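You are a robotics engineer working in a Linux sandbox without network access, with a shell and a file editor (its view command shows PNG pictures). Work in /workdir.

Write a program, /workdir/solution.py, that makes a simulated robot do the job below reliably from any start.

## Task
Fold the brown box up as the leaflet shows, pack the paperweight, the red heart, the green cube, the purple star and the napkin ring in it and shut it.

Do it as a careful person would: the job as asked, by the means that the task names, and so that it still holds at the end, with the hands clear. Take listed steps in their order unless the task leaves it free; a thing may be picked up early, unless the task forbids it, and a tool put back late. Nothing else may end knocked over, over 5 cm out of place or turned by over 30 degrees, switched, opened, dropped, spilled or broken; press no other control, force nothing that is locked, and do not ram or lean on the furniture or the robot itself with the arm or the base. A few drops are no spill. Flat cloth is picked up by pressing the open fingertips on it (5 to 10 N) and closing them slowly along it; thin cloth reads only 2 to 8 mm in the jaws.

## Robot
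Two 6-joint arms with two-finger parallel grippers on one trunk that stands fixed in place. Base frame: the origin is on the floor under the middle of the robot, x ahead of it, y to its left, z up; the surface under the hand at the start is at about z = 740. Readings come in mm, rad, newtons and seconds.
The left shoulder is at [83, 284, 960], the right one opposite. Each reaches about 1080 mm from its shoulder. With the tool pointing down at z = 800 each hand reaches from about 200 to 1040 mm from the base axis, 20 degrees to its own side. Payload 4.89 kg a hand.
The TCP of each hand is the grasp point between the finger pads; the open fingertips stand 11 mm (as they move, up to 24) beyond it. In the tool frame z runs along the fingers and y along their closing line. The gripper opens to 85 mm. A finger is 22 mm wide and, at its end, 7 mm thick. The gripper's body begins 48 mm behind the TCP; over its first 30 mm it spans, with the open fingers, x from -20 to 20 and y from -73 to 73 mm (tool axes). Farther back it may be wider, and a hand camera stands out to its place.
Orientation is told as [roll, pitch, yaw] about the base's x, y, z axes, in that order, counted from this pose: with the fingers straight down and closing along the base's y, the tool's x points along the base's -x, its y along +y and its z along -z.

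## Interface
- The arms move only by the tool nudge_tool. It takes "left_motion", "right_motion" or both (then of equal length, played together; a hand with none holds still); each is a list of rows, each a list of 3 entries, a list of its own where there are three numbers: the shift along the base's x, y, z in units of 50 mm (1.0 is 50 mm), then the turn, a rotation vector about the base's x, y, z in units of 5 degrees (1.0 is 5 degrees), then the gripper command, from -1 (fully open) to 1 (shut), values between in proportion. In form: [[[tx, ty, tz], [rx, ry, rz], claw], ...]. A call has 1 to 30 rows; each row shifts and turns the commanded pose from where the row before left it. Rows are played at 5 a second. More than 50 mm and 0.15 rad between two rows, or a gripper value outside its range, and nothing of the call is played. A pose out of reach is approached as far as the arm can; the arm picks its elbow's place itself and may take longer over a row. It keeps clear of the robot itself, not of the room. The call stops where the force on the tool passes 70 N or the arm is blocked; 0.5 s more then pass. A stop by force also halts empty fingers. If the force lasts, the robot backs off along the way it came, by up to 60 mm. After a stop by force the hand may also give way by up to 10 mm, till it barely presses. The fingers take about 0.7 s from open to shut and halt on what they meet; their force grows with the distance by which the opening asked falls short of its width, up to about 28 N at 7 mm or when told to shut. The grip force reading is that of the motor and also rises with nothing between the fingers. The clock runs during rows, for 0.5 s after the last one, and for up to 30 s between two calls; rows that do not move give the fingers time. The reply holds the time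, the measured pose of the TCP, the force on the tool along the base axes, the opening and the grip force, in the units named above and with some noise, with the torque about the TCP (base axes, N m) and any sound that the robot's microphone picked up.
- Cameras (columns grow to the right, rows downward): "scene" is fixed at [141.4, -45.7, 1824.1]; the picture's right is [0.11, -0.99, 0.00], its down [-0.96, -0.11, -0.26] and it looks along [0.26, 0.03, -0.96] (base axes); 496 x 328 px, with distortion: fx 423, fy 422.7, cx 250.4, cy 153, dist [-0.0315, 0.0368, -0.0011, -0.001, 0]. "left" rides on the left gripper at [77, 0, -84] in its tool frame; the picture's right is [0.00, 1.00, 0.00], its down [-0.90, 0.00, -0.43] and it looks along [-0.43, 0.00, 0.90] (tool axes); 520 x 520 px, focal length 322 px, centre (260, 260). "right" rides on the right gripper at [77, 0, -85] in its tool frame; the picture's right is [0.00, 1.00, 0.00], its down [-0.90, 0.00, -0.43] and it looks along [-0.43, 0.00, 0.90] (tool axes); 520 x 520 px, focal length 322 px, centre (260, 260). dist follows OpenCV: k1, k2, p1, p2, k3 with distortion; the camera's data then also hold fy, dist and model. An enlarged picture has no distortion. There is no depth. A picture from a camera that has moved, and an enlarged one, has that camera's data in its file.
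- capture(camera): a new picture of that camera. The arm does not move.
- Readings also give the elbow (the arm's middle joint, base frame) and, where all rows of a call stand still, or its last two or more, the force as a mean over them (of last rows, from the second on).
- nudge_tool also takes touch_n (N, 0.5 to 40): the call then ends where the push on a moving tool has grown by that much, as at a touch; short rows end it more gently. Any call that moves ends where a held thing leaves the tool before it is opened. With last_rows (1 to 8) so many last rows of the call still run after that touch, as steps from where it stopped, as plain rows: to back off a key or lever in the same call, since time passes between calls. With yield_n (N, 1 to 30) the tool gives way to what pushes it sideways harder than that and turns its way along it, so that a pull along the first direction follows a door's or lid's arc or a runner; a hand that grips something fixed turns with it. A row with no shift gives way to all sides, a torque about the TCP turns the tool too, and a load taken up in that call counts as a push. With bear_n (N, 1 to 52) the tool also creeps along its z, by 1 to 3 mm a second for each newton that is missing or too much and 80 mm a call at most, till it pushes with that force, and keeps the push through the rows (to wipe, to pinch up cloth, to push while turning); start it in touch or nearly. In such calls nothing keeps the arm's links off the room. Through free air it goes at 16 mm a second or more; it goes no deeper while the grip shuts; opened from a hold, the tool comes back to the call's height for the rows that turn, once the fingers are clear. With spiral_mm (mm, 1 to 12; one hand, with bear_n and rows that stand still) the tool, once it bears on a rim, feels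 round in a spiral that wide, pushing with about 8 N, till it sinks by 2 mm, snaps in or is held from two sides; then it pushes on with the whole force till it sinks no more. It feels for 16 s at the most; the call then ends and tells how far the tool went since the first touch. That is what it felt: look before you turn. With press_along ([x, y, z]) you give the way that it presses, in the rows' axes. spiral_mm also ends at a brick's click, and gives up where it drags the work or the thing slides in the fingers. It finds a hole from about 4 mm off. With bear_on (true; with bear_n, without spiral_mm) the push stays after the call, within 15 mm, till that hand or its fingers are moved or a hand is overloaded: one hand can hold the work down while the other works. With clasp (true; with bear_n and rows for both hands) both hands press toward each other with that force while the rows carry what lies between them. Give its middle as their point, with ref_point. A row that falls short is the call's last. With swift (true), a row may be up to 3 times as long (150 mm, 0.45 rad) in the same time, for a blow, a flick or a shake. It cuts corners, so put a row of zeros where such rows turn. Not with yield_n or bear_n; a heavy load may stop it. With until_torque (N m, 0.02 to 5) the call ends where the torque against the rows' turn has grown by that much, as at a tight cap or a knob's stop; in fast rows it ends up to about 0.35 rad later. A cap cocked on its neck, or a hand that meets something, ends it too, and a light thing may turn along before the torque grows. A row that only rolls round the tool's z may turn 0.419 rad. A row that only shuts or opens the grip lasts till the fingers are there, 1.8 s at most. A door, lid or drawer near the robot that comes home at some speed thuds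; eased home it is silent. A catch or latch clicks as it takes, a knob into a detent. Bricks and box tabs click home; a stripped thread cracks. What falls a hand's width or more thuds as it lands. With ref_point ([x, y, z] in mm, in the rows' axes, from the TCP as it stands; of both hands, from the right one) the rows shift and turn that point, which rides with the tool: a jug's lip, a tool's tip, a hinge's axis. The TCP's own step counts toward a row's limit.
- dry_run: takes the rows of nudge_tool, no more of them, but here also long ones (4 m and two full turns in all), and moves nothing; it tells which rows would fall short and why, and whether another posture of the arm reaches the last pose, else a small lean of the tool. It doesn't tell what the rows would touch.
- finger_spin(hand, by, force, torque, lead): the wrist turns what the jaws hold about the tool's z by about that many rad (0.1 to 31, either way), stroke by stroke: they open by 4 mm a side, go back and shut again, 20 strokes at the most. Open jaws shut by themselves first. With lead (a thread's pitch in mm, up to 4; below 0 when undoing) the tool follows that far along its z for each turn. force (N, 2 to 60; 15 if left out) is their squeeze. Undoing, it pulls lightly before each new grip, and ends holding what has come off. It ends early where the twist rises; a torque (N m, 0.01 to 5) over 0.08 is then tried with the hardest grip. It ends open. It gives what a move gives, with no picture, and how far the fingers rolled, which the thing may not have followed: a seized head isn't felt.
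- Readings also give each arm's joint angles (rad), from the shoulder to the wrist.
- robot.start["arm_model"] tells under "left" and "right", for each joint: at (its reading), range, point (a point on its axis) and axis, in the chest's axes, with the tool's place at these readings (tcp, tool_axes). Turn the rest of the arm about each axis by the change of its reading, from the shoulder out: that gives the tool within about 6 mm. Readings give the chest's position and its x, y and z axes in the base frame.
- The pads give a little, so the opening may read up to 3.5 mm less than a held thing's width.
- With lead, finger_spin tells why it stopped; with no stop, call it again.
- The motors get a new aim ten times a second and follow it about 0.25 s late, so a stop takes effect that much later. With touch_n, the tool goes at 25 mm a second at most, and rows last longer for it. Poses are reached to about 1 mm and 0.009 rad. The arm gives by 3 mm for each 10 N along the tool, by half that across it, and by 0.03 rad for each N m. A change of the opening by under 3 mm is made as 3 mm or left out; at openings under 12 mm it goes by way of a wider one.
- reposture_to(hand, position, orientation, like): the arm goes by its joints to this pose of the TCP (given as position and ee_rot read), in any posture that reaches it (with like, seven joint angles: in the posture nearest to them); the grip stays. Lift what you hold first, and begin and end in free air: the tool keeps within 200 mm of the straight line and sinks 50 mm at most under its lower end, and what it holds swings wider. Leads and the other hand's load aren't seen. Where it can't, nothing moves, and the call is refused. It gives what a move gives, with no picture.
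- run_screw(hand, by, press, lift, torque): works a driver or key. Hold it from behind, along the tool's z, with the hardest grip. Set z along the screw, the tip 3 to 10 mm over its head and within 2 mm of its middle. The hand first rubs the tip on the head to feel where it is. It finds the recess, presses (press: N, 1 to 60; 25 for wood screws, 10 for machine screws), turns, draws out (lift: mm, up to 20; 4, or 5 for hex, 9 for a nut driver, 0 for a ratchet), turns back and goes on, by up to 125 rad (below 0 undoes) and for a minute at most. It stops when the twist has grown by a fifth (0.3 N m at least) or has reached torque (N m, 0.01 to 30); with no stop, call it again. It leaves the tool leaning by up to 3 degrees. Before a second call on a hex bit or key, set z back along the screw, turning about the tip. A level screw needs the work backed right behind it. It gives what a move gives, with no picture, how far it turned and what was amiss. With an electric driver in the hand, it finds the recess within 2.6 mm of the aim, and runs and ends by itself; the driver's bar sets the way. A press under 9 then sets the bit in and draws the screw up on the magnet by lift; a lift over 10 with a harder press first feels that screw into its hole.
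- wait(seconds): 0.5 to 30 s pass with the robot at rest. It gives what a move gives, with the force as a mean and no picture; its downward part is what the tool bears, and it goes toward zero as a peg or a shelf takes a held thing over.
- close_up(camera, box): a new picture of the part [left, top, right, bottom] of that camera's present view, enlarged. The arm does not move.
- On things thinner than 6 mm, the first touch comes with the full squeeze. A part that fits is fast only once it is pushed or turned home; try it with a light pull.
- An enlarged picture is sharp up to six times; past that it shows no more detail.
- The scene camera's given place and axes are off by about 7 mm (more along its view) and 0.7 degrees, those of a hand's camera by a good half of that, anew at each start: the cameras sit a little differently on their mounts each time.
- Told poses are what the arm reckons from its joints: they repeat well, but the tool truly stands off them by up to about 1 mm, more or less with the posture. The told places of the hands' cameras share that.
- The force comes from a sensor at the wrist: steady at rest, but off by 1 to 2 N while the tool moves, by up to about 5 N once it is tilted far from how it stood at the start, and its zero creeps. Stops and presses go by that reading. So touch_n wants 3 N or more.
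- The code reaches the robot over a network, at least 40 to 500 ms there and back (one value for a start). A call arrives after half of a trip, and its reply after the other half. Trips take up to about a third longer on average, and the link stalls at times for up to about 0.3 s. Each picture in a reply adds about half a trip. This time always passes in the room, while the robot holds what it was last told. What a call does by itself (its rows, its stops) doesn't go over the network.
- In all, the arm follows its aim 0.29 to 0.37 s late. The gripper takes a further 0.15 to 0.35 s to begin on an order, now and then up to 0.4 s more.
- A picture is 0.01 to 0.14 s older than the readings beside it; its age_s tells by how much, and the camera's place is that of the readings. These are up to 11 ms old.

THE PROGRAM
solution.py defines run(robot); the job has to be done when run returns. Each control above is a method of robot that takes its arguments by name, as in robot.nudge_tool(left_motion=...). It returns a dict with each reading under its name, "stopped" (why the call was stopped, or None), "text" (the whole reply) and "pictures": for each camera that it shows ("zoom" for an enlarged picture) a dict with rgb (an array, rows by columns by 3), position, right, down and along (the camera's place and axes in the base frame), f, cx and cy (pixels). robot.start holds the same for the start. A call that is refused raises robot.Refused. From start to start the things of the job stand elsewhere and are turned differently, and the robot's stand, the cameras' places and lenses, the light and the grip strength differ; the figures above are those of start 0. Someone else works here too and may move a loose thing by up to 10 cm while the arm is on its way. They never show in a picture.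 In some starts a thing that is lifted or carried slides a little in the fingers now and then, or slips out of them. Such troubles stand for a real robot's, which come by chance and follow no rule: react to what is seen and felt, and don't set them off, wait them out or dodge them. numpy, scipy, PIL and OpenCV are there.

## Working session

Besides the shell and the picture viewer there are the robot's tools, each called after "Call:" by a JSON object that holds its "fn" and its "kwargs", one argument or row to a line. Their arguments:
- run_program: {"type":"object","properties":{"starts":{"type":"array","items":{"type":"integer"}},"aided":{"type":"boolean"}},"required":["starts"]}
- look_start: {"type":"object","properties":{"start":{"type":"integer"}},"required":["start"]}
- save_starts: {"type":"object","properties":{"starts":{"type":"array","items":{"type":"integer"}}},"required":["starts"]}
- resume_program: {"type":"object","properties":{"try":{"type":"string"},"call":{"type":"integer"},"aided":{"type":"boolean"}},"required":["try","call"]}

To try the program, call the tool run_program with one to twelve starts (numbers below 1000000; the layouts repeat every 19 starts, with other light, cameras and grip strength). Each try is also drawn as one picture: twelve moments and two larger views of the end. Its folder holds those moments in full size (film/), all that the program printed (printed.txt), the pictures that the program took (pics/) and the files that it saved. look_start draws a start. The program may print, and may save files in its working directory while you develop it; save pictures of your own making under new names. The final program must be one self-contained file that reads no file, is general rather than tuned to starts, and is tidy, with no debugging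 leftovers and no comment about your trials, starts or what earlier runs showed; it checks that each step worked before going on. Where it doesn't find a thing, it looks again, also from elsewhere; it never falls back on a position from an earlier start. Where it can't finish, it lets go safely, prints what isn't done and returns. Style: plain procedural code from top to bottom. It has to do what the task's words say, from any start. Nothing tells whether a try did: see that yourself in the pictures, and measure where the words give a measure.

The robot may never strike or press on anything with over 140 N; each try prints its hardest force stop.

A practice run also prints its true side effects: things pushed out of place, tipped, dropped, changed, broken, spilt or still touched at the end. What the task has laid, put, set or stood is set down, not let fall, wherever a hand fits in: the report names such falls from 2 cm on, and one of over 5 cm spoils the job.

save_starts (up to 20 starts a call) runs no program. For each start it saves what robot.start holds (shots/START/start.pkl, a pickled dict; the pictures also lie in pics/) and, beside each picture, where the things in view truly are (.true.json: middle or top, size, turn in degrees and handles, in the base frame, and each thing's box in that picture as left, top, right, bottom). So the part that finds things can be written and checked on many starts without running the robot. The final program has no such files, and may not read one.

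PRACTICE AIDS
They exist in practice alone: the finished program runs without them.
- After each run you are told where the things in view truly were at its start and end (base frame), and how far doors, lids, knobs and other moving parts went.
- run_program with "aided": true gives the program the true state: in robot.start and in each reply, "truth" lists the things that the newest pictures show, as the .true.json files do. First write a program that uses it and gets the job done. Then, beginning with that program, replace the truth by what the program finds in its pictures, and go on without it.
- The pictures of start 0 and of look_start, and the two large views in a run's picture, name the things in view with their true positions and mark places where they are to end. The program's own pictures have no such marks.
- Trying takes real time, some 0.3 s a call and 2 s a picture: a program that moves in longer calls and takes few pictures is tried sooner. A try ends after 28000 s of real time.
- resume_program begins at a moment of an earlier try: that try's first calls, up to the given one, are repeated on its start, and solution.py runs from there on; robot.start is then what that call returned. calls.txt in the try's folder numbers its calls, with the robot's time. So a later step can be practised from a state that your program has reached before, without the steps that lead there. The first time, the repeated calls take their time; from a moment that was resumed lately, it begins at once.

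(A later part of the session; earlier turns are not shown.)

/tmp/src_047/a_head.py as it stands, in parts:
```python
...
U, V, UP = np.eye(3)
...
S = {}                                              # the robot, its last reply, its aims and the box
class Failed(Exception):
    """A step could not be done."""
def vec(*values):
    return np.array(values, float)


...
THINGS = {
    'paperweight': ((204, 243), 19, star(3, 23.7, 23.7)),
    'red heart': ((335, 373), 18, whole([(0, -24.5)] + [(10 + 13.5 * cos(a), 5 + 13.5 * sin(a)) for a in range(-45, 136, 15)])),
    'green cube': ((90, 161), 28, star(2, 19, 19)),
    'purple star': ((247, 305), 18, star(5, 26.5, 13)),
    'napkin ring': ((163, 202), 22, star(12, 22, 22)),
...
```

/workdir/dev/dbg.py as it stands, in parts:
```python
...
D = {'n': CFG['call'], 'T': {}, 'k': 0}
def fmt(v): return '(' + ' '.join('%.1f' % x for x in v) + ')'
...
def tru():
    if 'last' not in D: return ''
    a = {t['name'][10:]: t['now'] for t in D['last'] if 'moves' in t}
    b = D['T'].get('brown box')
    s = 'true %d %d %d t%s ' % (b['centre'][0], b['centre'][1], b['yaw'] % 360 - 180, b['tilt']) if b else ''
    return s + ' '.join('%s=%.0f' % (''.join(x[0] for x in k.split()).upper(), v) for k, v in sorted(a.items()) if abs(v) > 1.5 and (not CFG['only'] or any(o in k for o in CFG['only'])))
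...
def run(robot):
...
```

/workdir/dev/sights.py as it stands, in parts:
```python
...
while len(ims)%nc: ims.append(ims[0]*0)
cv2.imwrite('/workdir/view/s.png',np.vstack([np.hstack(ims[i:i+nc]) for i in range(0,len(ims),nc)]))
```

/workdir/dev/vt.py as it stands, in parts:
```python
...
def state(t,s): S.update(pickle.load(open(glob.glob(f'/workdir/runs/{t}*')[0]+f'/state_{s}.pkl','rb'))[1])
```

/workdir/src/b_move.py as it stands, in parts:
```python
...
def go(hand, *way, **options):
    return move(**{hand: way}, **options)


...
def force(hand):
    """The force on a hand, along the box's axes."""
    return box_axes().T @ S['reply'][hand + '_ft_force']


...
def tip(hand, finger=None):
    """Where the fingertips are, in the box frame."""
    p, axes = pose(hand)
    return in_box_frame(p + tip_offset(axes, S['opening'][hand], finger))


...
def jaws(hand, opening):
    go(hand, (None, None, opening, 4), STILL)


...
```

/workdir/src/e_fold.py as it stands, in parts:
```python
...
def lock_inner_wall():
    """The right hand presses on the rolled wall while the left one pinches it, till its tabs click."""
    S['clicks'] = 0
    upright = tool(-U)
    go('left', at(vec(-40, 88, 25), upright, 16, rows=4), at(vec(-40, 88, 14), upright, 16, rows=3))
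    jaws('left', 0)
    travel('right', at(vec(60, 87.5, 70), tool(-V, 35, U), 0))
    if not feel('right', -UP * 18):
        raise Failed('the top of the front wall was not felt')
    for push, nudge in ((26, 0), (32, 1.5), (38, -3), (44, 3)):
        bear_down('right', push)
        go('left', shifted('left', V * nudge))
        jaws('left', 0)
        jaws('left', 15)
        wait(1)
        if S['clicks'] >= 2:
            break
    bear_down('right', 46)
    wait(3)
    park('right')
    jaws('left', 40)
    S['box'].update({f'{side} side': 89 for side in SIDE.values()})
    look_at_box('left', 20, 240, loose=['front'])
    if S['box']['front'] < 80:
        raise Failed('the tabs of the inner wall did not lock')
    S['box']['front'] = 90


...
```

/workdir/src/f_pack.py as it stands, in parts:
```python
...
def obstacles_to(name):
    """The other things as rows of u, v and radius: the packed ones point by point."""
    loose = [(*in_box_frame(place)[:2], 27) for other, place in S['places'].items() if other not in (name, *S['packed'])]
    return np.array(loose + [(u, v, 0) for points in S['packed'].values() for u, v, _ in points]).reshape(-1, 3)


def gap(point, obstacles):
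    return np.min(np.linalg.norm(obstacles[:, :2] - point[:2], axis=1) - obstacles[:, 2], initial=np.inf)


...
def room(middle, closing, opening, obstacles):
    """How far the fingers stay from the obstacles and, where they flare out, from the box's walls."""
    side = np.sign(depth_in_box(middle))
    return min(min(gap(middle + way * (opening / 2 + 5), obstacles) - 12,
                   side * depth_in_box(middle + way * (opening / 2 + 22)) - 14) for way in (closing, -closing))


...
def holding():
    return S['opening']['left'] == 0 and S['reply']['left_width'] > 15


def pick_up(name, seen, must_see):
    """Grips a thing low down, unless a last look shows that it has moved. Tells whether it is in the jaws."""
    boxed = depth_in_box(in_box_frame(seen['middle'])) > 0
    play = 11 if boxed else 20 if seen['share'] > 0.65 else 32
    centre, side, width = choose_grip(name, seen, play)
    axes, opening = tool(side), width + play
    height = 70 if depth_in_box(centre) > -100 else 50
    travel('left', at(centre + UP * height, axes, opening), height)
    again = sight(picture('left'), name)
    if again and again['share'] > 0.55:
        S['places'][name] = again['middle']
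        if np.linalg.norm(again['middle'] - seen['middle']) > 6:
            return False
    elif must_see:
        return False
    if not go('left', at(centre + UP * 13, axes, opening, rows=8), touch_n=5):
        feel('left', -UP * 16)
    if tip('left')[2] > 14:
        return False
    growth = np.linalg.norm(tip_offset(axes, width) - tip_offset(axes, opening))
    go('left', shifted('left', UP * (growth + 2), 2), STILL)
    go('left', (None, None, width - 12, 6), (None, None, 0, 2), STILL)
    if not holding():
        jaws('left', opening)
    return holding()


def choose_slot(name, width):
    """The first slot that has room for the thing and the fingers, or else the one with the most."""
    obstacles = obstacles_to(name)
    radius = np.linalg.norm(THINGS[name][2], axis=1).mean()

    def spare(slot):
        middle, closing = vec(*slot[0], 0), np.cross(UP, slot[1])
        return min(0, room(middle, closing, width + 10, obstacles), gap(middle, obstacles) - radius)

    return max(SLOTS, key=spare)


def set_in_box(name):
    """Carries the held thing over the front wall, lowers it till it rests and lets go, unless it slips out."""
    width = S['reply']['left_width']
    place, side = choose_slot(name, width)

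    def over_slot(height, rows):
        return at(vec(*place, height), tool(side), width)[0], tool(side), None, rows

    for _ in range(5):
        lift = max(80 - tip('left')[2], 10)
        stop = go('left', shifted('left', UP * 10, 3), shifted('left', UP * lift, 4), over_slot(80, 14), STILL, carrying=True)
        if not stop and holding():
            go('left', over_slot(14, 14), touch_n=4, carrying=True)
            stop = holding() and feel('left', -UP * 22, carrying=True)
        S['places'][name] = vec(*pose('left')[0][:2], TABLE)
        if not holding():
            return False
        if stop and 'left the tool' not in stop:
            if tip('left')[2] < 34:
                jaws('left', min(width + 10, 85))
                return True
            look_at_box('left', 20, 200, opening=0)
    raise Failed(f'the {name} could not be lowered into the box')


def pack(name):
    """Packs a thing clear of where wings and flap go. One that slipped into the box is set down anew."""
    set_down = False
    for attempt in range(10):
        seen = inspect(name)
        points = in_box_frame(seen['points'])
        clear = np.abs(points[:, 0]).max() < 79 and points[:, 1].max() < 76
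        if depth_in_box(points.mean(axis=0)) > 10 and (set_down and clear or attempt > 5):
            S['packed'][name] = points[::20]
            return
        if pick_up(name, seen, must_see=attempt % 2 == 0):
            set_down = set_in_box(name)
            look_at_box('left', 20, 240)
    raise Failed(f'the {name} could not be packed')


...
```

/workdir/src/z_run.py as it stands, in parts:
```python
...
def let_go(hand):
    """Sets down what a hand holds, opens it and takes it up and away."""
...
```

View /workdir/view/a.png

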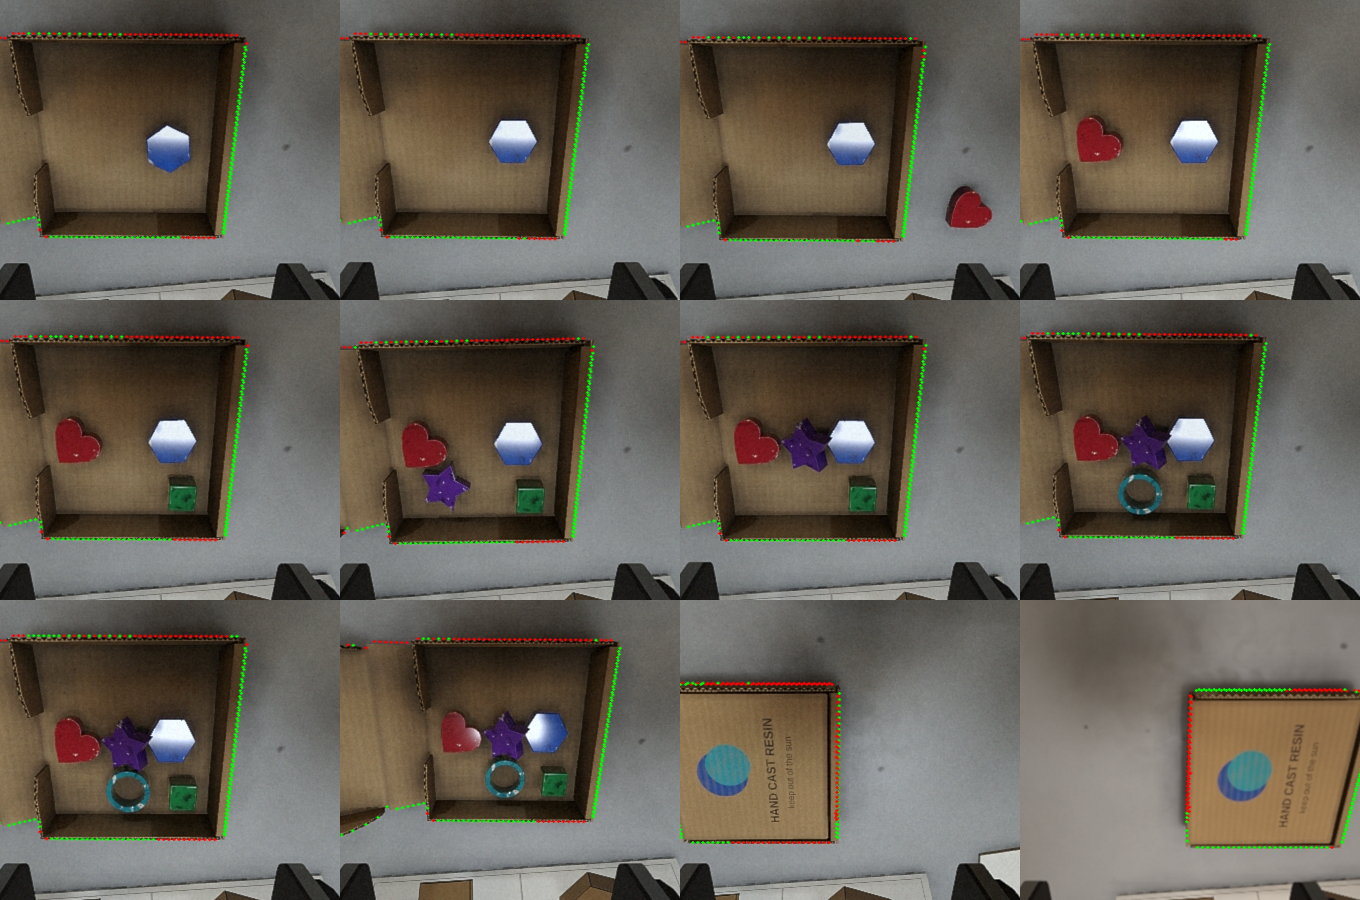

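```bash
cd /workdir; python3 - <<'E'
def sub(path, old, new, count=1):
    s=open(path).read()
    assert s.count(old)==1, (path, old, s.count(old))
    open(path,'w').write(s.replace(old,new))
p='src/f_pack.py'
sub(p,"radius = np.linalg.norm(THINGS[name][2], axis=1).mean()","radius = np.linalg.norm(THINGS[name][2], axis=1).max()")
sub(p,'''    """Packs a thing clear of where wings and flap go. One that slipped into the box is set down anew."""
    set_down = False
''','''    """Packs a thing, and tries to have it lie clear of where the wings and the flap go."""
''')
sub(p,"(set_down and clear or attempt > 5)","(clear or attempt > 5)")
sub(p,"            set_down = set_in_box(name)\n","            set_in_box(name)\n")
sub(p,'''        if not holding():
            return False
        if stop and''','''        if not holding():
            return
        if stop and''')
sub(p,'''                jaws('left', min(width + 10, 85))
                return True
''','''                jaws('left', min(width + 10, 85))
                return
''')
E
python3 - <<'E'
exec(open('/workdir/dev/vt.py').read())
for t in ('047_start20','047_start21','047_start22','047_start24','047_start27','047_start30'):
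    state(t,'shut_lid')
    P=dict(S['packed']); S['packed']={}; S['places']={}; o=[]
    for (n,pts),w in zip(P.items(),(43,44,28,47,45)):
        sl=choose_slot(n,w); ob=obstacles_to(n)
        o.append((sl[0],round(min(room(vec(*sl[0],0),np.cross(UP,sl[1]),w+10,ob),gap(vec(*sl[0],0),ob)-np.linalg.norm(THINGS[n][2],axis=1).max()))))
        S['packed'][n]=pts
    print(o)
E
python3 dev/build.py : looks=0 stops=0 only=top,inner
```

```text
[((0, 42), 24), ((0, -54), 19), ((0, -6), 6), ((49, -6), 11), ((-49, -6), 13)]
[((0, 42), 24), ((0, -54), 19), ((0, -6), 8), ((49, -6), 9), ((-49, -6), 14)]
[((0, 42), 24), ((0, -54), 19), ((0, -6), 6), ((49, -6), 11), ((-49, -6), 12)]
[((0, 42), 24), ((0, -54), 19), ((0, -6), 8), ((49, -6), 11), ((-49, -6), 11)]
[((0, 42), 24), ((0, -54), 19), ((0, -6), 8), ((49, -6), 12), ((-49, -6), 12)]
[((0, 42), 24), ((0, -54), 19), ((0, -6), 10), ((49, -6), 9), ((-49, -6), 13)]
```

Call:
{"fn": "run_program", "kwargs": {
  "starts": [19,25,29,37,32,35]
}}

```text
start 19: the program ran to its end; ended at 976 s after 379 calls; force stops 0; side effects: none; picture: runs/056_start19/film.png
truly, at the start (base frame, mm): brown box middle [476.0, -155.0, 741.0], turned -176.0 degrees; paperweight middle [362.0, 334.0, 757.0], turned -172.0 degrees; brown box inside top [476.0, -157.0, 743.0], turned -176.0 degrees; red heart middle [443.0, 301.0, 757.0], turned -161.0 degrees; green cube middle [375.0, 246.0, 762.0], turned -150.0 degrees; purple star middle [458.0, 212.0, 757.0], turned -139.0 degrees; napkin ring middle [387.0, 159.0, 759.0], turned -128.0 degrees; brown box left front ear middle [581.0, -31.0, 741.0], turned to -0.0 degrees (shut 90.0, open 0.0); small carrying board middle [412.0, 252.0, 744.0], turned -172.0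 degrees; brown box left side middle [589.0, -148.0, 741.0], turned to 0.0 degrees (shut 90.0, open 0.0); brown box front wall middle [468.0, -37.0, 741.0], turned to -0.0 degrees (shut 90.0, open 0.0); brown box wall top middle [466.0, -8.0, 741.0], turned to -0.0 degrees (shut 90.0, open 0.0); box leaflet middle [794.0, -71.0, 873.0], turned -85.0 degrees; brown box inner wall middle [464.0, 22.0, 741.0], turned to -0.0 degrees (shut 90.0, open 0.0); teal t-shirt middle [707.0, 568.0, 786.0], its own corners (two of the hem, then the upper outer ends) [[712.0, 596.0, 786.0], [614.0, 558.0, 741.0], [690.0, 594.0, 741.0], [780.0, 449.0, 741.0]], the middle of its top edge [695.0, 539.0, 747.0], 12% lying open; brown box left back ear middle [596.0, -265.0, 741.0], turned to 0.0 degrees (shut 90.0, open 0.0)
truly, at the end (base frame, mm): brown box middle [450.0, -258.0, 741.0], turned -180.0 degrees; small carrying board middle [412.0, 252.0, 744.0], turned -172.0 degrees; brown box back wall middle [451.0, -350.0, 768.0], turned to 87.8 degrees (shut 90.0, open 0.0); brown box right back ear middle [393.0, -345.0, 768.0], turned to 91.1 degrees (shut 90.0, open 0.0)
truly, parts that move: brown box left front ear turns from 90 (shut) to 0 (open) degrees: -0 at the start, -26.3 to 160 on the way, 89.6 at the end; brown box left side turns from 90 (shut) to 0 (open) degrees: 0 at the start, 0 to 145.8 on the way, 89.4 at the end; brown box front wall turns from 90 (shut) to 0 (open) degrees: -0 at the start, -0 to 93 on the way, 89.5 at the end; brown box wall top turns from 90 (shut) to 0 (open) degrees: -0 at the start, -0 to 91.6 on the way, 85.9 at the end; brown box inner wall turns from 90 (shut) to 0 (open) degrees: -0 at the start, -0 to 123 on the way, 93.4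 at the end; brown box left back ear turns from 90 (shut) to 0 (open) degrees: 0 at the start, -26.3 to 157.6 on the way, 90.6 at the end; brown box lid flap turns from 90 (shut) to 0 (open) degrees: 0 at the start, 0 to 108.9 on the way, 86.7 at the end; brown box right lid wing turns from 90 (shut) to 0 (open) degrees: 0 at the start, 0 to 154 on the way, 90.2 at the end
== survey #0 
== fold_sides #17 x=477 y=-156 yaw=4 
== fold_ears #80 x=446 y=-262 yaw=0 far side=85 near side=84 
== raise_front_wall #116 
== roll_inner_wall #134 front=49 
== lock_inner_wall #148 
== fold_back_wall #173 
== fold_wings_and_f #186 floor=35 
== set_tray_down #248 far wing=90 near wing=90 flap=58 
== pack_things #259 back=32 
== shut_lid #356 
  lid fit 88/92/90:298,0.79 
== end #379 t=976

start 25: the program ran to its end; ended at 975 s after 375 calls; force stops 0; side effects: none; picture: runs/056_start25/film.png
truly, at the start (base frame, mm): brown box middle [458.0, -176.0, 741.0], turned 160.0 degrees; paperweight middle [431.0, 166.0, 757.0], turned 26.0 degrees; brown box inside top [457.0, -178.0, 743.0], turned 160.0 degrees; red heart middle [343.0, 171.0, 757.0], turned 37.0 degrees; green cube middle [392.0, 245.0, 762.0], turned 48.0 degrees; purple star middle [302.0, 252.0, 757.0], turned 59.0 degrees; napkin ring middle [353.0, 324.0, 759.0], turned 70.0 degrees; box leaflet middle [733.0, -212.0, 873.0], turned -99.0 degrees; brown box left front ear middle [604.0, -104.0, 741.0], turned to -0.0 degrees (shut 90.0, open 0.0); teal t-shirt middle [657.0, 518.0, 786.0], its own corners (two of the hem, then the upper outer ends) [[662.0, 546.0, 786.0], [564.0, 508.0, 741.0], [640.0, 544.0, 741.0], [730.0, 399.0, 741.0]], the middle of its top edge [645.0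, 489.0, 747.0], 12% lying open; brown box wall top middle [508.0, -37.0, 741.0], turned to -0.0 degrees (shut 90.0, open 0.0); brown box inner wall middle [518.0, -9.0, 741.0], turned to -0.0 degrees (shut 90.0, open 0.0); brown box front wall middle [498.0, -65.0, 741.0], turned to -0.0 degrees (shut 90.0, open 0.0); brown box left side middle [564.0, -214.0, 741.0], turned to -0.0 degrees (shut 90.0, open 0.0); brown box right front ear middle [391.0, -27.0, 741.0], turned to -0.0 degrees (shut 90.0, open 0.0); brown box left back ear middle [525.0, -325.0, 741.0], turned to 0.0 degrees (shut 90.0, open 0.0)
truly, at the end (base frame, mm): brown box middle [450.0, -261.0, 741.0], turned -180.0 degrees; small carrying board middle [357.0, 228.0, 744.0], turned 26.0 degrees; brown box back wall middle [450.0, -354.0, 768.0], turned to 87.7 degrees (shut 90.0, open 0.0)
truly, parts that move: brown box left front ear turns from 90 (shut) to 0 (open) degrees: -0 at the start, -27.8 to 158.9 on the way, 89.6 at the end; brown box wall top turns from 90 (shut) to 0 (open) degrees: -0 at the start, -0 to 91.6 on the way, 85.5 at the end; brown box inner wall turns from 90 (shut) to 0 (open) degrees: -0 at the start, -0 to 122.7 on the way, 93.7 at the end; brown box front wall turns from 90 (shut) to 0 (open) degrees: -0 at the start, -0 to 93.1 on the way, 89.5 at the end; brown box left side turns from 90 (shut) to 0 (open) degrees: -0 at the start, -0 to 146.3 on the way, 89.4 at the end; brown box right front ear turns from 90 (shut) to 0 (open) degrees: -0 at the start, -21.2 to 160.3 on the way, 89.6 at the end; brown box left back ear turns from 90 (shut) to 0 (open) degrees: 0 at the start, -27.8 to 157.8 on the way, 89.6 at the end; brown box lid flap turns from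 90 (shut) to 0 (open) degrees: 0 at the start, 0 to 104.2 on the way, 86.5 at the end
== survey #0 
== fold_sides #17 x=458 y=-177 yaw=-20 
== fold_ears #82 x=443 y=-261 yaw=1 far side=85 near side=84 
== raise_front_wall #118 
== roll_inner_wall #136 front=49 
== lock_inner_wall #149 
== fold_back_wall #175 
== fold_wings_and_f #188 floor=35 
== set_tray_down #249 far wing=90 near wing=91 flap=60 
== pack_things #260 back=31 
== shut_lid #352 
  lid fit 88/89/90:339,0.85 
== end #375 t=975

start 29: the program ran to its end; ended at 926 s after 378 calls; force stops 0; side effects: none; picture: runs/056_start29/film.png
truly, at the start (base frame, mm): brown box middle [499.0, -239.0, 741.0], turned 155.0 degrees; paperweight middle [390.0, 86.0, 757.0], turned -8.0 degrees; brown box inside top [499.0, -241.0, 743.0], turned 155.0 degrees; red heart middle [321.0, 140.0, 757.0], turned 3.0 degrees; green cube middle [403.0, 174.0, 762.0], turned 14.0 degrees; purple star middle [333.0, 230.0, 757.0], turned 25.0 degrees; napkin ring middle [415.0, 261.0, 759.0], turned 36.0 degrees; brown box front wall middle [549.0, -132.0, 741.0], turned to -0.0 degrees (shut 90.0, open 0.0); brown box left side middle [602.0, -286.0, 741.0], turned to 0.0 degrees (shut 90.0, open 0.0); brown box right side middle [396.0, -192.0, 741.0], turned to 0.0 degrees (shut 90.0, open 0.0); brown box wall top middle [561.0, -104.0, 741.0], turned to -0.0 degrees (shut 90.0, open 0.0); teal t-shirt middle [707.0, 468.0, 786.0], its own corners (two of the hem, then the upper outer ends) [[712.0, 496.0, 786.0], [614.0, 458.0, 741.0], [690.0, 494.0, 741.0], [780.0, 349.0, 741.0]], the middle of its top edge [695.0, 439.0, 747.0], 12% lying open; brown box back wall middle [450.0,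 -347.0, 741.0], turned to -0.0 degrees (shut 90.0, open 0.0); brown box left front ear middle [651.0, -179.0, 741.0], turned to -0.0 degrees (shut 90.0, open 0.0); brown box right front ear middle [445.0, -85.0, 741.0], turned to -0.0 degrees (shut 90.0, open 0.0); brown box inner wall middle [573.0, -78.0, 741.0], turned to -0.0 degrees (shut 90.0, open 0.0)
truly, at the end (base frame, mm): brown box middle [453.0, -260.0, 741.0], turned -178.0 degrees; small carrying board middle [365.0, 179.0, 744.0], turned -8.0 degrees; brown box back wall middle [456.0, -353.0, 768.0], turned to 87.7 degrees (shut 90.0, open 0.0)
truly, parts that move: brown box front wall turns from 90 (shut) to 0 (open) degrees: -0 at the start, -0.1 to 93.1 on the way, 89.5 at the end; brown box left side turns from 90 (shut) to 0 (open) degrees: 0 at the start, 0 to 146.9 on the way, 89.6 at the end; brown box right side turns from 90 (shut) to 0 (open) degrees: 0 at the start, 0 to 142.4 on the way, 89.6 at the end; brown box wall top turns from 90 (shut) to 0 (open) degrees: -0 at the start, -0 to 92.3 on the way, 86.3 at the end; brown box back wall turns from 90 (shut) to 0 (open) degrees: -0 at the start, -0.2 to 90.6 on the way, 87.7 at the end; brown box left front ear turns from 90 (shut) to 0 (open) degrees: -0 at the start, -27.9 to 158.3 on the way, 89.6 at the end; brown box right front ear turns from 90 (shut) to 0 (open) degrees: -0 at the start, -17 to 159.3 on the way, 89.6 at the end; brown box inner wall turns from 90 (shut) to 0 (open) degrees: -0 at the start, -0 to 122.4 on the way, 92.9 at the end
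== survey #0 
== fold_sides #17 x=499 y=-239 yaw=-25 
== fold_ears #81 x=445 y=-261 yaw=0 far side=86 near side=83 
== raise_front_wall #117 
== roll_inner_wall #135 front=49 
== lock_inner_wall #149 
== fold_back_wall #179 
== fold_wings_and_f #192 floor=35 
== set_tray_down #254 far wing=92 near wing=90 flap=60 
== pack_things #265 back=32 
== shut_lid #355 
  lid fit 88/92/90:355,0.90 
== end #378 t=926

start 37: the program ran to its end; ended at 1062 s after 402 calls; force stops 0; side effects: none; picture: runs/056_start37/film.png
truly, at the start (base frame, mm): brown box middle [501.0, -143.0, 741.0], turned 146.0 degrees; paperweight middle [606.0, 132.0, 757.0], turned -17.0 degrees; brown box inside top [500.0, -144.0, 743.0], turned 146.0 degrees; red heart middle [546.0, 195.0, 757.0], turned -6.0 degrees; green cube middle [631.0, 216.0, 762.0], turned 5.0 degrees; purple star middle [570.0, 283.0, 757.0], turned 16.0 degrees; napkin ring middle [657.0, 300.0, 759.0], turned 27.0 degrees; teal t-shirt middle [707.0, 518.0, 786.0], its own corners (two of the hem, then the upper outer ends) [[712.0, 546.0, 786.0], [614.0, 508.0, 741.0], [690.0, 544.0, 741.0], [780.0, 399.0, 741.0]], the middle of its top edge [695.0, 489.0, 747.0], 12% lying open; small carrying board middle [595.0, 227.0, 744.0], turned -17.0 degrees; brown box left front ear middle [660.0, -109.0, 741.0], turned to -0.0 degrees (shut 90.0, open 0.0); box leaflet middle [846.0, -123.0, 873.0], turned -86.0 degrees; brown box left side middle [594.0, -206.0, 741.0], turned to 0.0 degrees (shut 90.0, open 0.0); brown box front wall middle [567.0, -45.0, 741.0], turned to -0.0 degrees (shut 90.0, open 0.0); brown box wall top middle [584.0, -20.0, 741.0], turned to -0.0 degrees (shut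 90.0, open 0.0); brown box inner wall middle [601.0, 4.0, 741.0], turned to -0.0 degrees (shut 90.0, open 0.0); brown box left back ear middle [528.0, -303.0, 741.0], turned to 0.0 degrees (shut 90.0, open 0.0)
truly, at the end (base frame, mm): brown box middle [451.0, -262.0, 741.0], turned -179.0 degrees; small carrying board middle [595.0, 227.0, 744.0], turned -17.0 degrees; brown box back wall middle [452.0, -354.0, 768.0], turned to 87.7 degrees (shut 90.0, open 0.0)
truly, parts that move: brown box left front ear turns from 90 (shut) to 0 (open) degrees: -0 at the start, -27.9 to 156.3 on the way, 89.6 at the end; brown box left side turns from 90 (shut) to 0 (open) degrees: 0 at the start, 0 to 146.7 on the way, 89.5 at the end; brown box front wall turns from 90 (shut) to 0 (open) degrees: -0 at the start, -0.1 to 92.7 on the way, 89.5 at the end; brown box wall top turns from 90 (shut) to 0 (open) degrees: -0 at the start, -0 to 91.6 on the way, 86 at the end; brown box inner wall turns from 90 (shut) to 0 (open) degrees: -0 at the start, -0 to 122.2 on the way, 93.2 at the end; brown box left back ear turns from 90 (shut) to 0 (open) degrees: 0 at the start, -27.9 to 157.1 on the way, 89.6 at the end; brown box lid flap turns from 90 (shut) to 0 (open) degrees: 0 at the start, 0 to 102.9 on the way, 86.1 at the end; brown box left lid wing turns from 90 (shut) to 0 (open) degrees: 0 at the start, 0 to 155.9 on the way, 91 at the end
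== survey #0 
== fold_sides #17 x=499 y=-144 yaw=-34 
  look 2 r 506.0 -146.7 -32.2 near side=82 q 0.67/121 | 
== fold_ears #84 x=444 y=-261 yaw=0 far side=85 near side=82 
== raise_front_wall #120 
== roll_inner_wall #139 front=50 
== lock_inner_wall #154 
== fold_back_wall #179 
== fold_wings_and_f #192 floor=35 
== set_tray_down #256 far wing=91 near wing=89 flap=59 
== pack_things #267 back=32 
  paperweight planned 41.7 got 43.3 calls 283..284 tip (89.0 269.3 79.0)
== shut_lid #379 
  lid fit 88/92/90:333,0.90 
== end #402 t=1062

start 32: the program ran to its end; ended at 1043 s after 370 calls; force stops 0; side effects: none; picture: runs/056_start32/film.png
truly, at the start (base frame, mm): brown box middle [550.0, -73.0, 741.0], turned -154.0 degrees; paperweight middle [550.0, 355.0, 757.0], turned 106.0 degrees; brown box inside top [551.0, -74.0, 743.0], turned -154.0 degrees; red heart middle [530.0, 270.0, 757.0], turned 117.0 degrees; green cube middle [466.0, 331.0, 762.0], turned 128.0 degrees; purple star middle [443.0, 244.0, 757.0], turned 139.0 degrees; napkin ring middle [381.0, 306.0, 759.0], turned 150.0 degrees; brown box left side middle [652.0, -23.0, 741.0], turned to 0.0 degrees (shut 90.0, open 0.0); brown box front wall middle [498.0, 34.0, 741.0], turned to -0.0 degrees (shut 90.0, open 0.0); brown box right side middle [448.0, -122.0, 741.0], turned to 0.0 degrees (shut 90.0, open 0.0); brown box back wall middle [601.0, -179.0, 741.0], turned to -0.0 degrees (shut 90.0, open 0.0); brown box wall top middle [485.0, 60.0, 741.0], turned to -0.0 degrees (shut 90.0, open 0.0); small carrying board middle [476.0, 294.0, 744.0], turned 106.0 degrees; brown box left front ear middle [600.0, 82.0, 741.0], turned to -0.0 degrees (shut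 90.0, open 0.0); brown box left back ear middle [703.0, -129.0, 741.0], turned to 0.0 degrees (shut 90.0, open 0.0); brown box right front ear middle [397.0, -17.0, 741.0], turned to -0.0 degrees (shut 90.0, open 0.0)
truly, at the end (base frame, mm): brown box middle [450.0, -259.0, 741.0], turned -180.0 degrees; small carrying board middle [476.0, 294.0, 744.0], turned 106.0 degrees; brown box back wall middle [450.0, -351.0, 768.0], turned to 88.1 degrees (shut 90.0, open 0.0)
truly, parts that move: brown box left side turns from 90 (shut) to 0 (open) degrees: 0 at the start, 0 to 145.7 on the way, 89.3 at the end; brown box front wall turns from 90 (shut) to 0 (open) degrees: -0 at the start, -0 to 92.7 on the way, 89.5 at the end; brown box right side turns from 90 (shut) to 0 (open) degrees: 0 at the start, 0 to 142.7 on the way, 89.3 at the end; brown box back wall turns from 90 (shut) to 0 (open) degrees: -0 at the start, -0.2 to 90.5 on the way, 88.1 at the end; brown box wall top turns from 90 (shut) to 0 (open) degrees: -0 at the start, -0 to 92.1 on the way, 86 at the end; brown box left front ear turns from 90 (shut) to 0 (open) degrees: -0 at the start, -26.1 to 157.8 on the way, 89.6 at the end; brown box left back ear turns from 90 (shut) to 0 (open) degrees: 0 at the start, -26 to 159.2 on the way, 91.6 at the end; brown box right front ear turns from 90 (shut) to 0 (open) degrees: -0 at the start, -17.8 to 160 on the way, 89.6 at the end
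== survey #0 
== fold_sides #17 x=549 y=-72 yaw=26 
== fold_ears #81 x=447 y=-262 yaw=0 far side=86 near side=82 
== raise_front_wall #117 
== roll_inner_wall #135 front=49 
== lock_inner_wall #148 
== fold_back_wall #168 
== fold_wings_and_f #181 floor=35 
== set_tray_down #243 far wing=90 near wing=91 flap=58 
== pack_things #254 back=31 
  sight  star (520.7 289.2) 0.58
== shut_lid #347 
  lid fit 88/92/90:267,0.81 
== end #370 t=1043

start 35: the program ran to its end; ended at 875 s after 373 calls; force stops 0; side effects: none; picture: runs/056_start35/film.png
truly, at the start (base frame, mm): brown box middle [422.0, -279.0, 741.0], turned -165.0 degrees; paperweight middle [552.0, 273.0, 757.0], turned -165.0 degrees; brown box inside top [422.0, -281.0, 743.0], turned -165.0 degrees; red heart middle [636.0, 250.0, 757.0], turned -154.0 degrees; green cube middle [574.0, 188.0, 762.0], turned -143.0 degrees; purple star middle [660.0, 163.0, 757.0], turned -132.0 degrees; napkin ring middle [596.0, 103.0, 759.0], turned -121.0 degrees; box leaflet middle [735.0, -203.0, 873.0], turned -81.0 degrees; small carrying board middle [611.0, 198.0, 744.0], turned -165.0 degrees; teal t-shirt middle [707.0, 468.0, 786.0], its own corners (two of the hem, then the upper outer ends) [[712.0, 496.0, 786.0], [614.0, 458.0, 741.0], [690.0, 494.0, 741.0], [780.0, 349.0, 741.0]], the middle of its top edge [695.0, 439.0, 747.0], 12% lying open; brown box left side middle [531.0, -249.0, 741.0], turned to -0.0 degrees (shut 90.0, open 0.0); brown box left back ear middle [562.0, -362.0, 741.0], turned to 0.0 degrees (shut 90.0, open 0.0); brown box left front ear middle [500.0, -136.0, 741.0], turned to -0.0 degrees (shut 90.0, open 0.0); brown box back wall middle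 [453.0, -393.0, 741.0], turned to -0.0 degrees (shut 90.0, open 0.0); brown box left lid wing middle [583.0, -478.0, 741.0], turned to 0.0 degrees (shut 90.0, open 0.0); brown box front wall middle [391.0, -165.0, 741.0], turned to -0.0 degrees (shut 90.0, open 0.0)
truly, at the end (base frame, mm): brown box middle [453.0, -259.0, 741.0], turned -178.0 degrees; small carrying board middle [611.0, 198.0, 744.0], turned -165.0 degrees; brown box back wall middle [456.0, -352.0, 768.0], turned to 87.7 degrees (shut 90.0, open 0.0); brown box right back ear middle [398.0, -349.0, 768.0], turned to 89.6 degrees (shut 90.0, open 0.0)
truly, parts that move: brown box left side turns from 90 (shut) to 0 (open) degrees: -0 at the start, -0 to 144.8 on the way, 89.5 at the end; brown box left back ear turns from 90 (shut) to 0 (open) degrees: 0 at the start, -23.5 to 159.5 on the way, 89.7 at the end; brown box left front ear turns from 90 (shut) to 0 (open) degrees: -0 at the start, -23.5 to 159.6 on the way, 89.6 at the end; brown box back wall turns from 90 (shut) to 0 (open) degrees: -0 at the start, -0.4 to 90.5 on the way, 87.7 at the end; brown box left lid wing turns from 90 (shut) to 0 (open) degrees: 0 at the start, 0 to 153.6 on the way, 89.6 at the end; brown box front wall turns from 90 (shut) to 0 (open) degrees: -0 at the start, -0 to 92.9 on the way, 89.5 at the end; brown box right lid wing turns from 90 (shut) to 0 (open) degrees: 0 at the start, 0 to 154.6 on the way, 90.2 at the end; brown box lid flap turns from 90 (shut) to 0 (open) degrees: 0 at the start, 0 to 103.9 on the way, 86.3 at the end
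== survey #0 
== fold_sides #17 x=423 y=-279 yaw=15 
== fold_ears #79 x=451 y=-260 yaw=2 far side=85 near side=84 
== raise_front_wall #115 
== roll_inner_wall #133 front=49 
== lock_inner_wall #147 
== fold_back_wall #172 
== fold_wings_and_f #185 floor=35 
== set_tray_down #246 far wing=89 near wing=91 flap=60 
== pack_things #257 back=31 
== shut_lid #350 
  lid fit 88/92/90:338,0.79 
== end #373 t=875
```

```bash
cd /workdir
cat > dev/ends.py <<'E'
"""ends.py NNN: for each start of a run, the last look into the open box, the last hand-camera picture and the end view."""
import sys,glob,cv2,numpy as np
cols=[]
for d in sorted(glob.glob('/workdir/runs/%s_*'%sys.argv[1]),key=lambda d:int(d.split('start')[1])):
    L=sorted(glob.glob(d+'/pics/*_left.png'))
    a=cv2.resize(cv2.imread(L[-2])[50:330,130:410],(230,230),interpolation=cv2.INTER_AREA)
    b=cv2.resize(cv2.imread(L[-1])[80:360,30:310],(230,230),interpolation=cv2.INTER_AREA)
    f=cv2.imread(d+'/film.png')[600:1000,100:560]; c=cv2.resize(f,(230,200),interpolation=cv2.INTER_AREA)
    cv2.putText(a,d.split('start')[1],(4,20),0,0.7,(0,255,255),2)
    cols.append(np.vstack([a,b,c]))
while len(cols)>6 and len(cols)%6: cols.append(cols[0]*0)
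cv2.imwrite('/workdir/view/s.png',np.vstack([np.hstack(cols[i:i+6]) for i in range(0,len(cols),6)]))
E
python3 dev/ends.py 056; python3 - <<'E'
import cv2,glob,numpy as np
fs=[f for f in sorted(glob.glob('/workdir/runs/056_start37/pics/*_left.png'))]
k=[i for i,f in enumerate(fs) if int(f.split('/')[-1][:3])>300][0]
ims=[]
for f in fs[k:k+10]:
    im=cv2.resize(cv2.imread(f),(260,260),interpolation=cv2.INTER_AREA); cv2.putText(im,f.split('/')[-1][:3],(4,18),0,0.6,(0,0,255),2); ims.append(im)
cv2.imwrite('/workdir/view/a.png',np.vstack([np.hstack(ims[i:i+5]) for i in range(0,len(ims),5)]))
E
```

```text
(no output)
```

View /workdir/view/s.png

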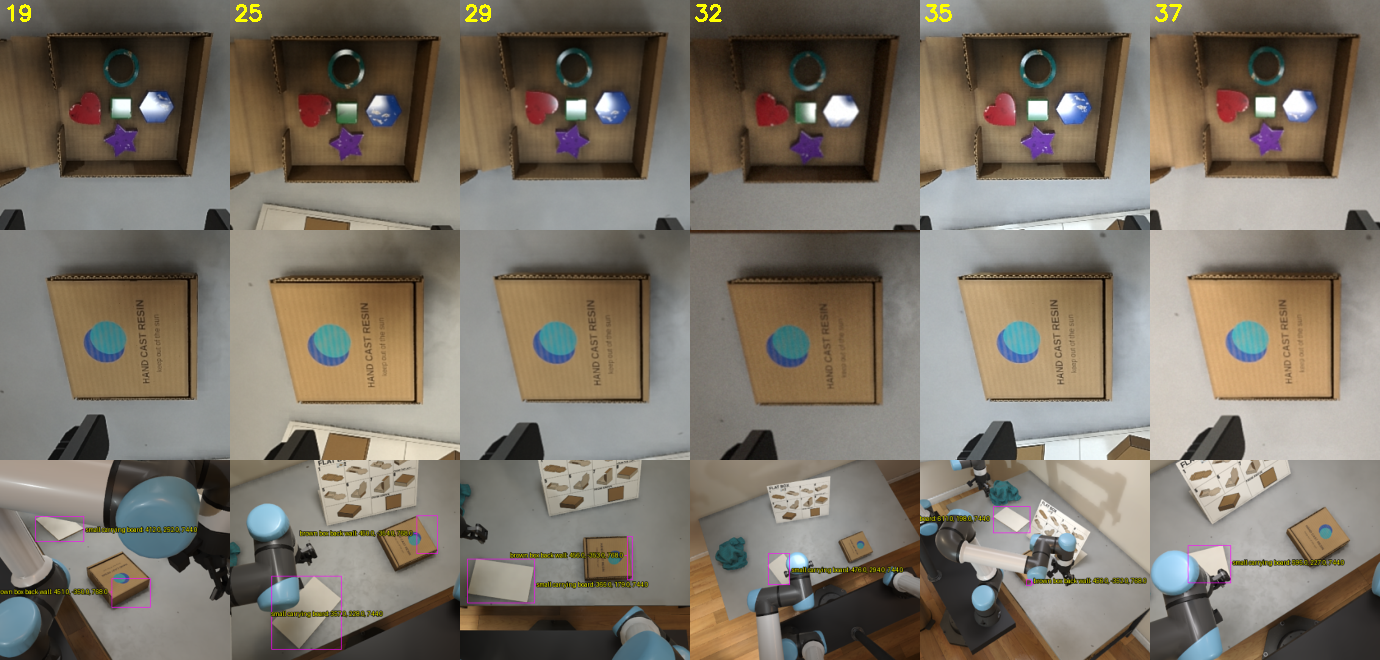

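View /workdir/view/a.png

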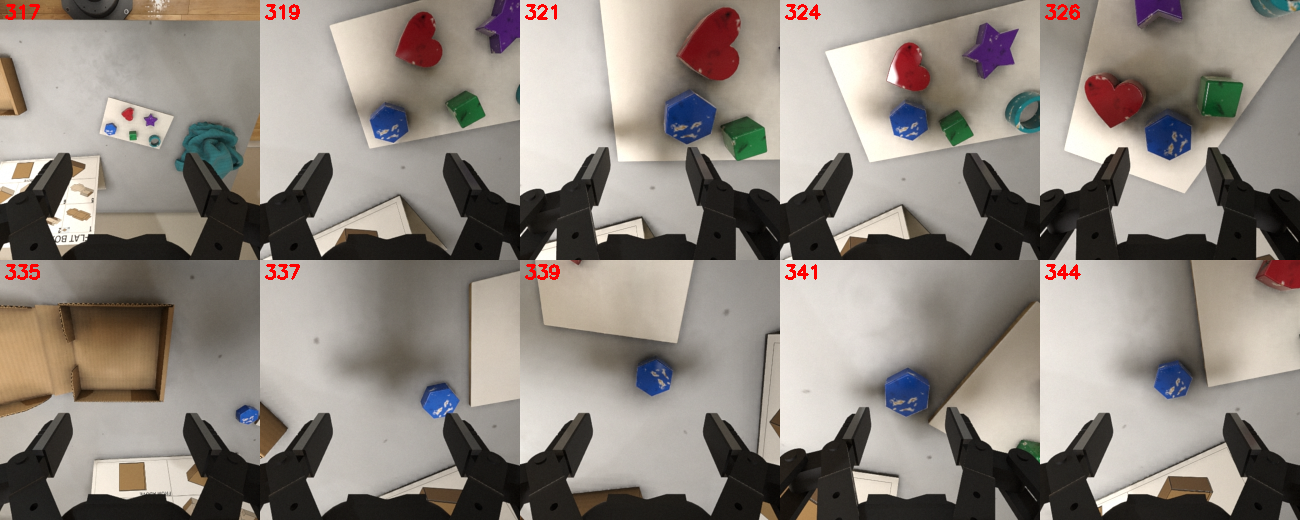

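```bash
cd /workdir; python3 - <<'E'
s=open('src/e_fold.py').read()
old="((26, 0), (32, 1.5), (38, -3), (44, 3))"
assert old in s
s=s.replace(old,"((38, 0), (42, 1.5), (46, -3), (46, 3), (30, -1.5), (50, 0))")
open('src/e_fold.py','w').write(s)
E
cat > dev/x6.py <<'E'
_jaws = jaws
def jaws(hand, opening):
    _jaws(hand, opening)
    print('   #%d jaws %d w %.1f clicks %d' % (D['n'], opening, S['reply'][hand + '_width'], S['clicks']), fmt(force('left')), fmt(force('right')), fmt(tip('right')), (S['robot'].capture(camera='left') and tru()[18:]))
E
python3 dev/build.py lock_inner_wall 056_start29:lock_inner_wall looks=1 stops=0 only=top,inner,front\ wall x=x6.py
```

```text
resume 056_start29 call 149
```

Call:
{"fn": "resume_program", "kwargs": {
  "try": "056_start29",
  "call": 149,
  "aided": true
}}

```text
start 29: the program ran to its end; ended at 414 s after 24 calls; force stops 0; side effects: none; picture: runs/057_start29/film.png
truly, at the start (base frame, mm): brown box middle [499.0, -239.0, 741.0], turned 155.0 degrees; paperweight middle [390.0, 86.0, 757.0], turned -8.0 degrees; brown box inside top [499.0, -241.0, 743.0], turned 155.0 degrees; red heart middle [321.0, 140.0, 757.0], turned 3.0 degrees; green cube middle [403.0, 174.0, 762.0], turned 14.0 degrees; purple star middle [333.0, 230.0, 757.0], turned 25.0 degrees; napkin ring middle [415.0, 261.0, 759.0], turned 36.0 degrees; brown box front wall middle [549.0, -132.0, 741.0], turned to -0.0 degrees (shut 90.0, open 0.0); brown box left side middle [602.0, -286.0, 741.0], turned to 0.0 degrees (shut 90.0, open 0.0); brown box right side middle [396.0, -192.0, 741.0], turned to 0.0 degrees (shut 90.0, open 0.0); brown box wall top middle [561.0, -104.0, 741.0], turned to -0.0 degrees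 (shut 90.0, open 0.0); teal t-shirt middle [707.0, 468.0, 786.0], its own corners (two of the hem, then the upper outer ends) [[712.0, 496.0, 786.0], [614.0, 458.0, 741.0], [690.0, 494.0, 741.0], [780.0, 349.0, 741.0]], the middle of its top edge [695.0, 439.0, 747.0], 12% lying open; brown box back wall middle [450.0, -347.0, 741.0], turned to -0.0 degrees (shut 90.0, open 0.0); brown box left front ear middle [651.0, -179.0, 741.0], turned to -0.0 degrees (shut 90.0, open 0.0); brown box right front ear middle [445.0, -85.0, 741.0], turned to -0.0 degrees (shut 90.0, open 0.0); brown box inner wall middle [573.0, -78.0, 741.0], turned to -0.0 degrees (shut 90.0, open 0.0)
truly, at the end (base frame, mm): brown box middle [451.0, -262.0, 742.0], turned -179.0 degrees; paperweight middle [390.0, 86.0, 757.0], turned -8.0 degrees; brown box inside top [451.0, -263.0, 743.0], turned -179.0 degrees; red heart middle [321.0, 140.0, 757.0], turned 3.0 degrees; green cube middle [403.0, 174.0, 762.0], turned 14.0 degrees; purple star middle [333.0, 230.0, 757.0], turned 25.0 degrees; brown box wall top middle [450.0, -173.0, 795.0], turned to 90.4 degrees (shut 90.0, open 0.0); brown box inner wall middle [450.0, -177.0, 768.0], turned to 88.9 degrees (shut 90.0, open 0.0); brown box front wall middle [450.0, -170.0, 768.0], turned to 89.5 degrees (shut 90.0, open 0.0); brown box right side middle [364.0, -263.0, 768.0], turned to 89.4 degrees (shut 90.0, open 0.0); brown box right front ear middle [392.0, -174.0, 768.0], turned to 89.6 degrees (shut 90.0, open 0.0); brown box left side middle [537.0, -261.0, 768.0], turned to 89.4 degrees (shut 90.0, open 0.0); brown box right back ear middle [394.0, -348.0, 768.0], turned to 94.1 degrees (shut 90.0, open 0.0); brown box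 left back ear middle [509.0, -348.0, 768.0], turned to 92.0 degrees (shut 90.0, open 0.0); brown box back wall middle [452.0, -380.0, 742.0], turned to -0.2 degrees (shut 90.0, open 0.0); brown box lid middle [453.0, -493.0, 741.0], turned to 0.1 degrees (shut 90.0, open 0.0)
truly, parts that move: brown box front wall turns from 90 (shut) to 0 (open) degrees: -0 at the start, -0.1 to 93.1 on the way, 89.5 at the end; brown box left side turns from 90 (shut) to 0 (open) degrees: 0 at the start, 0 to 146.9 on the way, 89.4 at the end; brown box right side turns from 90 (shut) to 0 (open) degrees: 0 at the start, 0 to 142.4 on the way, 89.4 at the end; brown box wall top turns from 90 (shut) to 0 (open) degrees: -0 at the start, -0 to 91.7 on the way, 90.4 at the end; brown box back wall turns from 90 (shut) to 0 (open) degrees: -0 at the start, -0.2 to 0.4 on the way, -0.2 at the end; brown box left front ear turns from 90 (shut) to 0 (open) degrees: -0 at the start, -27.9 to 158.3 on the way, 89.6 at the end; brown box right front ear turns from 90 (shut) to 0 (open) degrees: -0 at the start, -17 to 159.3 on the way, 89.6 at the end; brown box inner wall turns from 90 (shut) to 0 (open) degrees: -0 at the start, -0 to 122.3 on the way, 88.9 at the end
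== lock_inner_wall #149 
   #151 jaws 0 w 9.2 clicks 0 (-1.7 1.2 1.4) (-2.1 -0.5 34.5) (-0.9 -39.5 6.6)  FW=90 IW=120 WT=60
   #159 jaws 0 w 9.2 clicks 2 (3.1 -0.4 -0.3) (-9.0 -2.9 36.9) (60.9 87.6 57.8)  FW=90 IW=98 WT=82
   #161 jaws 15 w 14.8 clicks 2 (-0.3 -0.4 -0.3) (-6.5 -2.1 36.2) (61.2 87.4 56.9)  FW=90 IW=90 WT=91
   #169 jaws 40 w 39.6 clicks 2 (-0.0 -0.7 -0.3) (-0.3 0.4 -0.7) (-30.5 -338.1 336.5)  FW=90 IW=89 WT=90
  look 1 l 450.0 -261.9 0.6 front=89 q 0.91/164 | true 451 -262 1 t0 FW=90 IW=89 WT=90
== end #173 t=414
```

```bash
cd /workdir; cat > dev/x7.py <<'E'
# force a failure, then let go as the final run() does
_wait = wait
def wait(seconds):
    _wait(seconds); raise Failed('test')
_feel = feel
def feel(hand, by, push=4, **kw):
    return _feel(hand, by, push, **kw)
_go7 = go
def go(hand, *way, **kw):
    if kw.get('carrying') and 'touch_n' in kw: raise Failed('test')
    return _go7(hand, *way, **kw)
def scene(*a, **kw):
    for hand in ('right', 'left'):
        let_go(hand); print(hand, 'let go', fmt(tip(hand)), S['reply'][hand + '_width'], '#%d' % D['n'])
E
python3 dev/build.py fold_sides 056_start19:fold_sides looks=0 stops=1 only=zzz x=x7.py
```

```text
resume 056_start19 call 17
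```

Call:
{"fn": "resume_program", "kwargs": {
  "try": "056_start19",
  "call": 17
}}

```text
start 19: the program ran to its end; ended at 116 s after 30 calls; force stops 0; side effects: none; picture: runs/058_start19/film.png
truly, at the start (base frame, mm): brown box middle [476.0, -155.0, 741.0], turned -176.0 degrees; paperweight middle [362.0, 334.0, 757.0], turned -172.0 degrees; brown box inside top [476.0, -157.0, 743.0], turned -176.0 degrees; red heart middle [443.0, 301.0, 757.0], turned -161.0 degrees; green cube middle [375.0, 246.0, 762.0], turned -150.0 degrees; purple star middle [458.0, 212.0, 757.0], turned -139.0 degrees; napkin ring middle [387.0, 159.0, 759.0], turned -128.0 degrees; brown box left front ear middle [581.0, -31.0, 741.0], turned to -0.0 degrees (shut 90.0, open 0.0); small carrying board middle [412.0, 252.0, 744.0], turned -172.0 degrees; brown box left side middle [589.0, -148.0, 741.0], turned to 0.0 degrees (shut 90.0, open 0.0); brown box front wall middle [468.0, -37.0, 741.0], turned to -0.0 degrees (shut 90.0, open 0.0); brown box wall top middle [466.0, -8.0, 741.0], turned to -0.0 degrees (shut 90.0, open 0.0); box leaflet middle [794.0, -71.0, 873.0], turned -85.0 degrees; brown box inner wall middle [464.0, 22.0, 741.0], turned to -0.0 degrees (shut 90.0, open 0.0); teal t-shirt middle [707.0, 568.0, 786.0], its own corners (two of the hem, then the upper outer ends) [[712.0, 596.0, 786.0], [614.0, 558.0, 741.0], [690.0, 594.0, 741.0], [780.0, 449.0, 741.0]], the middle of its top edge [695.0, 539.0, 747.0], 12% lying open; brown box left back ear middle [596.0, -265.0, 741.0], turned to 0.0 degrees (shut 90.0, open 0.0)
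truly, at the end (base frame, mm): brown box middle [479.0, -150.0, 741.0], turned -175.0 degrees; paperweight middle [362.0, 334.0, 757.0], turned -172.0 degrees; brown box inside top [479.0, -151.0, 743.0], turned -175.0 degrees; red heart middle [443.0, 301.0, 757.0], turned -161.0 degrees; green cube middle [375.0, 246.0, 762.0], turned -150.0 degrees; purple star middle [458.0, 212.0, 757.0], turned -139.0 degrees; napkin ring middle [387.0, 159.0, 759.0], turned -128.0 degrees; small carrying board middle [412.0, 252.0, 744.0], turned -172.0 degrees; brown box lid flap middle [508.0, -488.0, 742.0], turned to 0.0 degrees (shut 90.0, open 0.0); brown box inner wall middle [464.0, 27.0, 742.0], turned to -0.0 degrees (shut 90.0, open 0.0); brown box right front ear middle [376.0, -41.0, 767.0], turned to -8.6 degrees (shut 90.0, open 0.0); brown box wall top middle [466.0, -2.0, 742.0], turned to -0.0 degrees (shut 90.0, open 0.0); brown box right lid wing middle [397.0, -392.0, 742.0], turned to 0.1 degrees (shut 90.0, open 0.0); brown box lid middle [499.0, -380.0, 741.0], turned to -0.0 degrees (shut 90.0, open 0.0); brown box front wall middle [469.0, -32.0, 742.0], turned to 0.0 degrees (shut 90.0, open 0.0)
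truly, parts that move: brown box left front ear turns from 90 (shut) to 0 (open) degrees: -0 at the start, -0 to -0 on the way, 0 at the end; brown box left side turns from 90 (shut) to 0 (open) degrees: 0 at the start, 0 to 0 on the way, 0 at the end; brown box front wall turns from 90 (shut) to 0 (open) degrees: -0 at the start, -0 to 0.1 on the way, 0 at the end; brown box wall top turns from 90 (shut) to 0 (open) degrees: -0 at the start, -0 to -0 on the way, -0 at the end; brown box inner wall turns from 90 (shut) to 0 (open) degrees: -0 at the start, -0 to -0 on the way, -0 at the end; brown box left back ear turns from 90 (shut) to 0 (open) degrees: 0 at the start, 0 to 0 on the way, 0 at the end; brown box lid flap turns from 90 (shut) to 0 (open) degrees: 0 at the start, 0 to 0 on the way, 0 at the end; brown box right lid wing turns from 90 (shut) to 0 (open) degrees: 0 at the start, 0 to 0.1 on the way, 0.1 at the end
== fold_sides #17 x=477 y=-156 yaw=4 
line 1254, in wait < line 556, in fold_flat_panel < line 590, in fold_side < line 617, in fold_sides < line 1235, in run <run_path>.Failed: test
#40 {'left': ('(3.6 55.8 6.8)', '(-0.5 0.3 40.0)'), 'right': ('(-4.8 -34.5 26.8)', '(-3.6 2.0 10.3)')}
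right let go (-83.4 -439.8 347.7) 85.3 #43
   #44 stopped in row 5 (left hand): the held thing left the tool; th
left let go (-34.4 358.9 336.1) 29.9 #47
```

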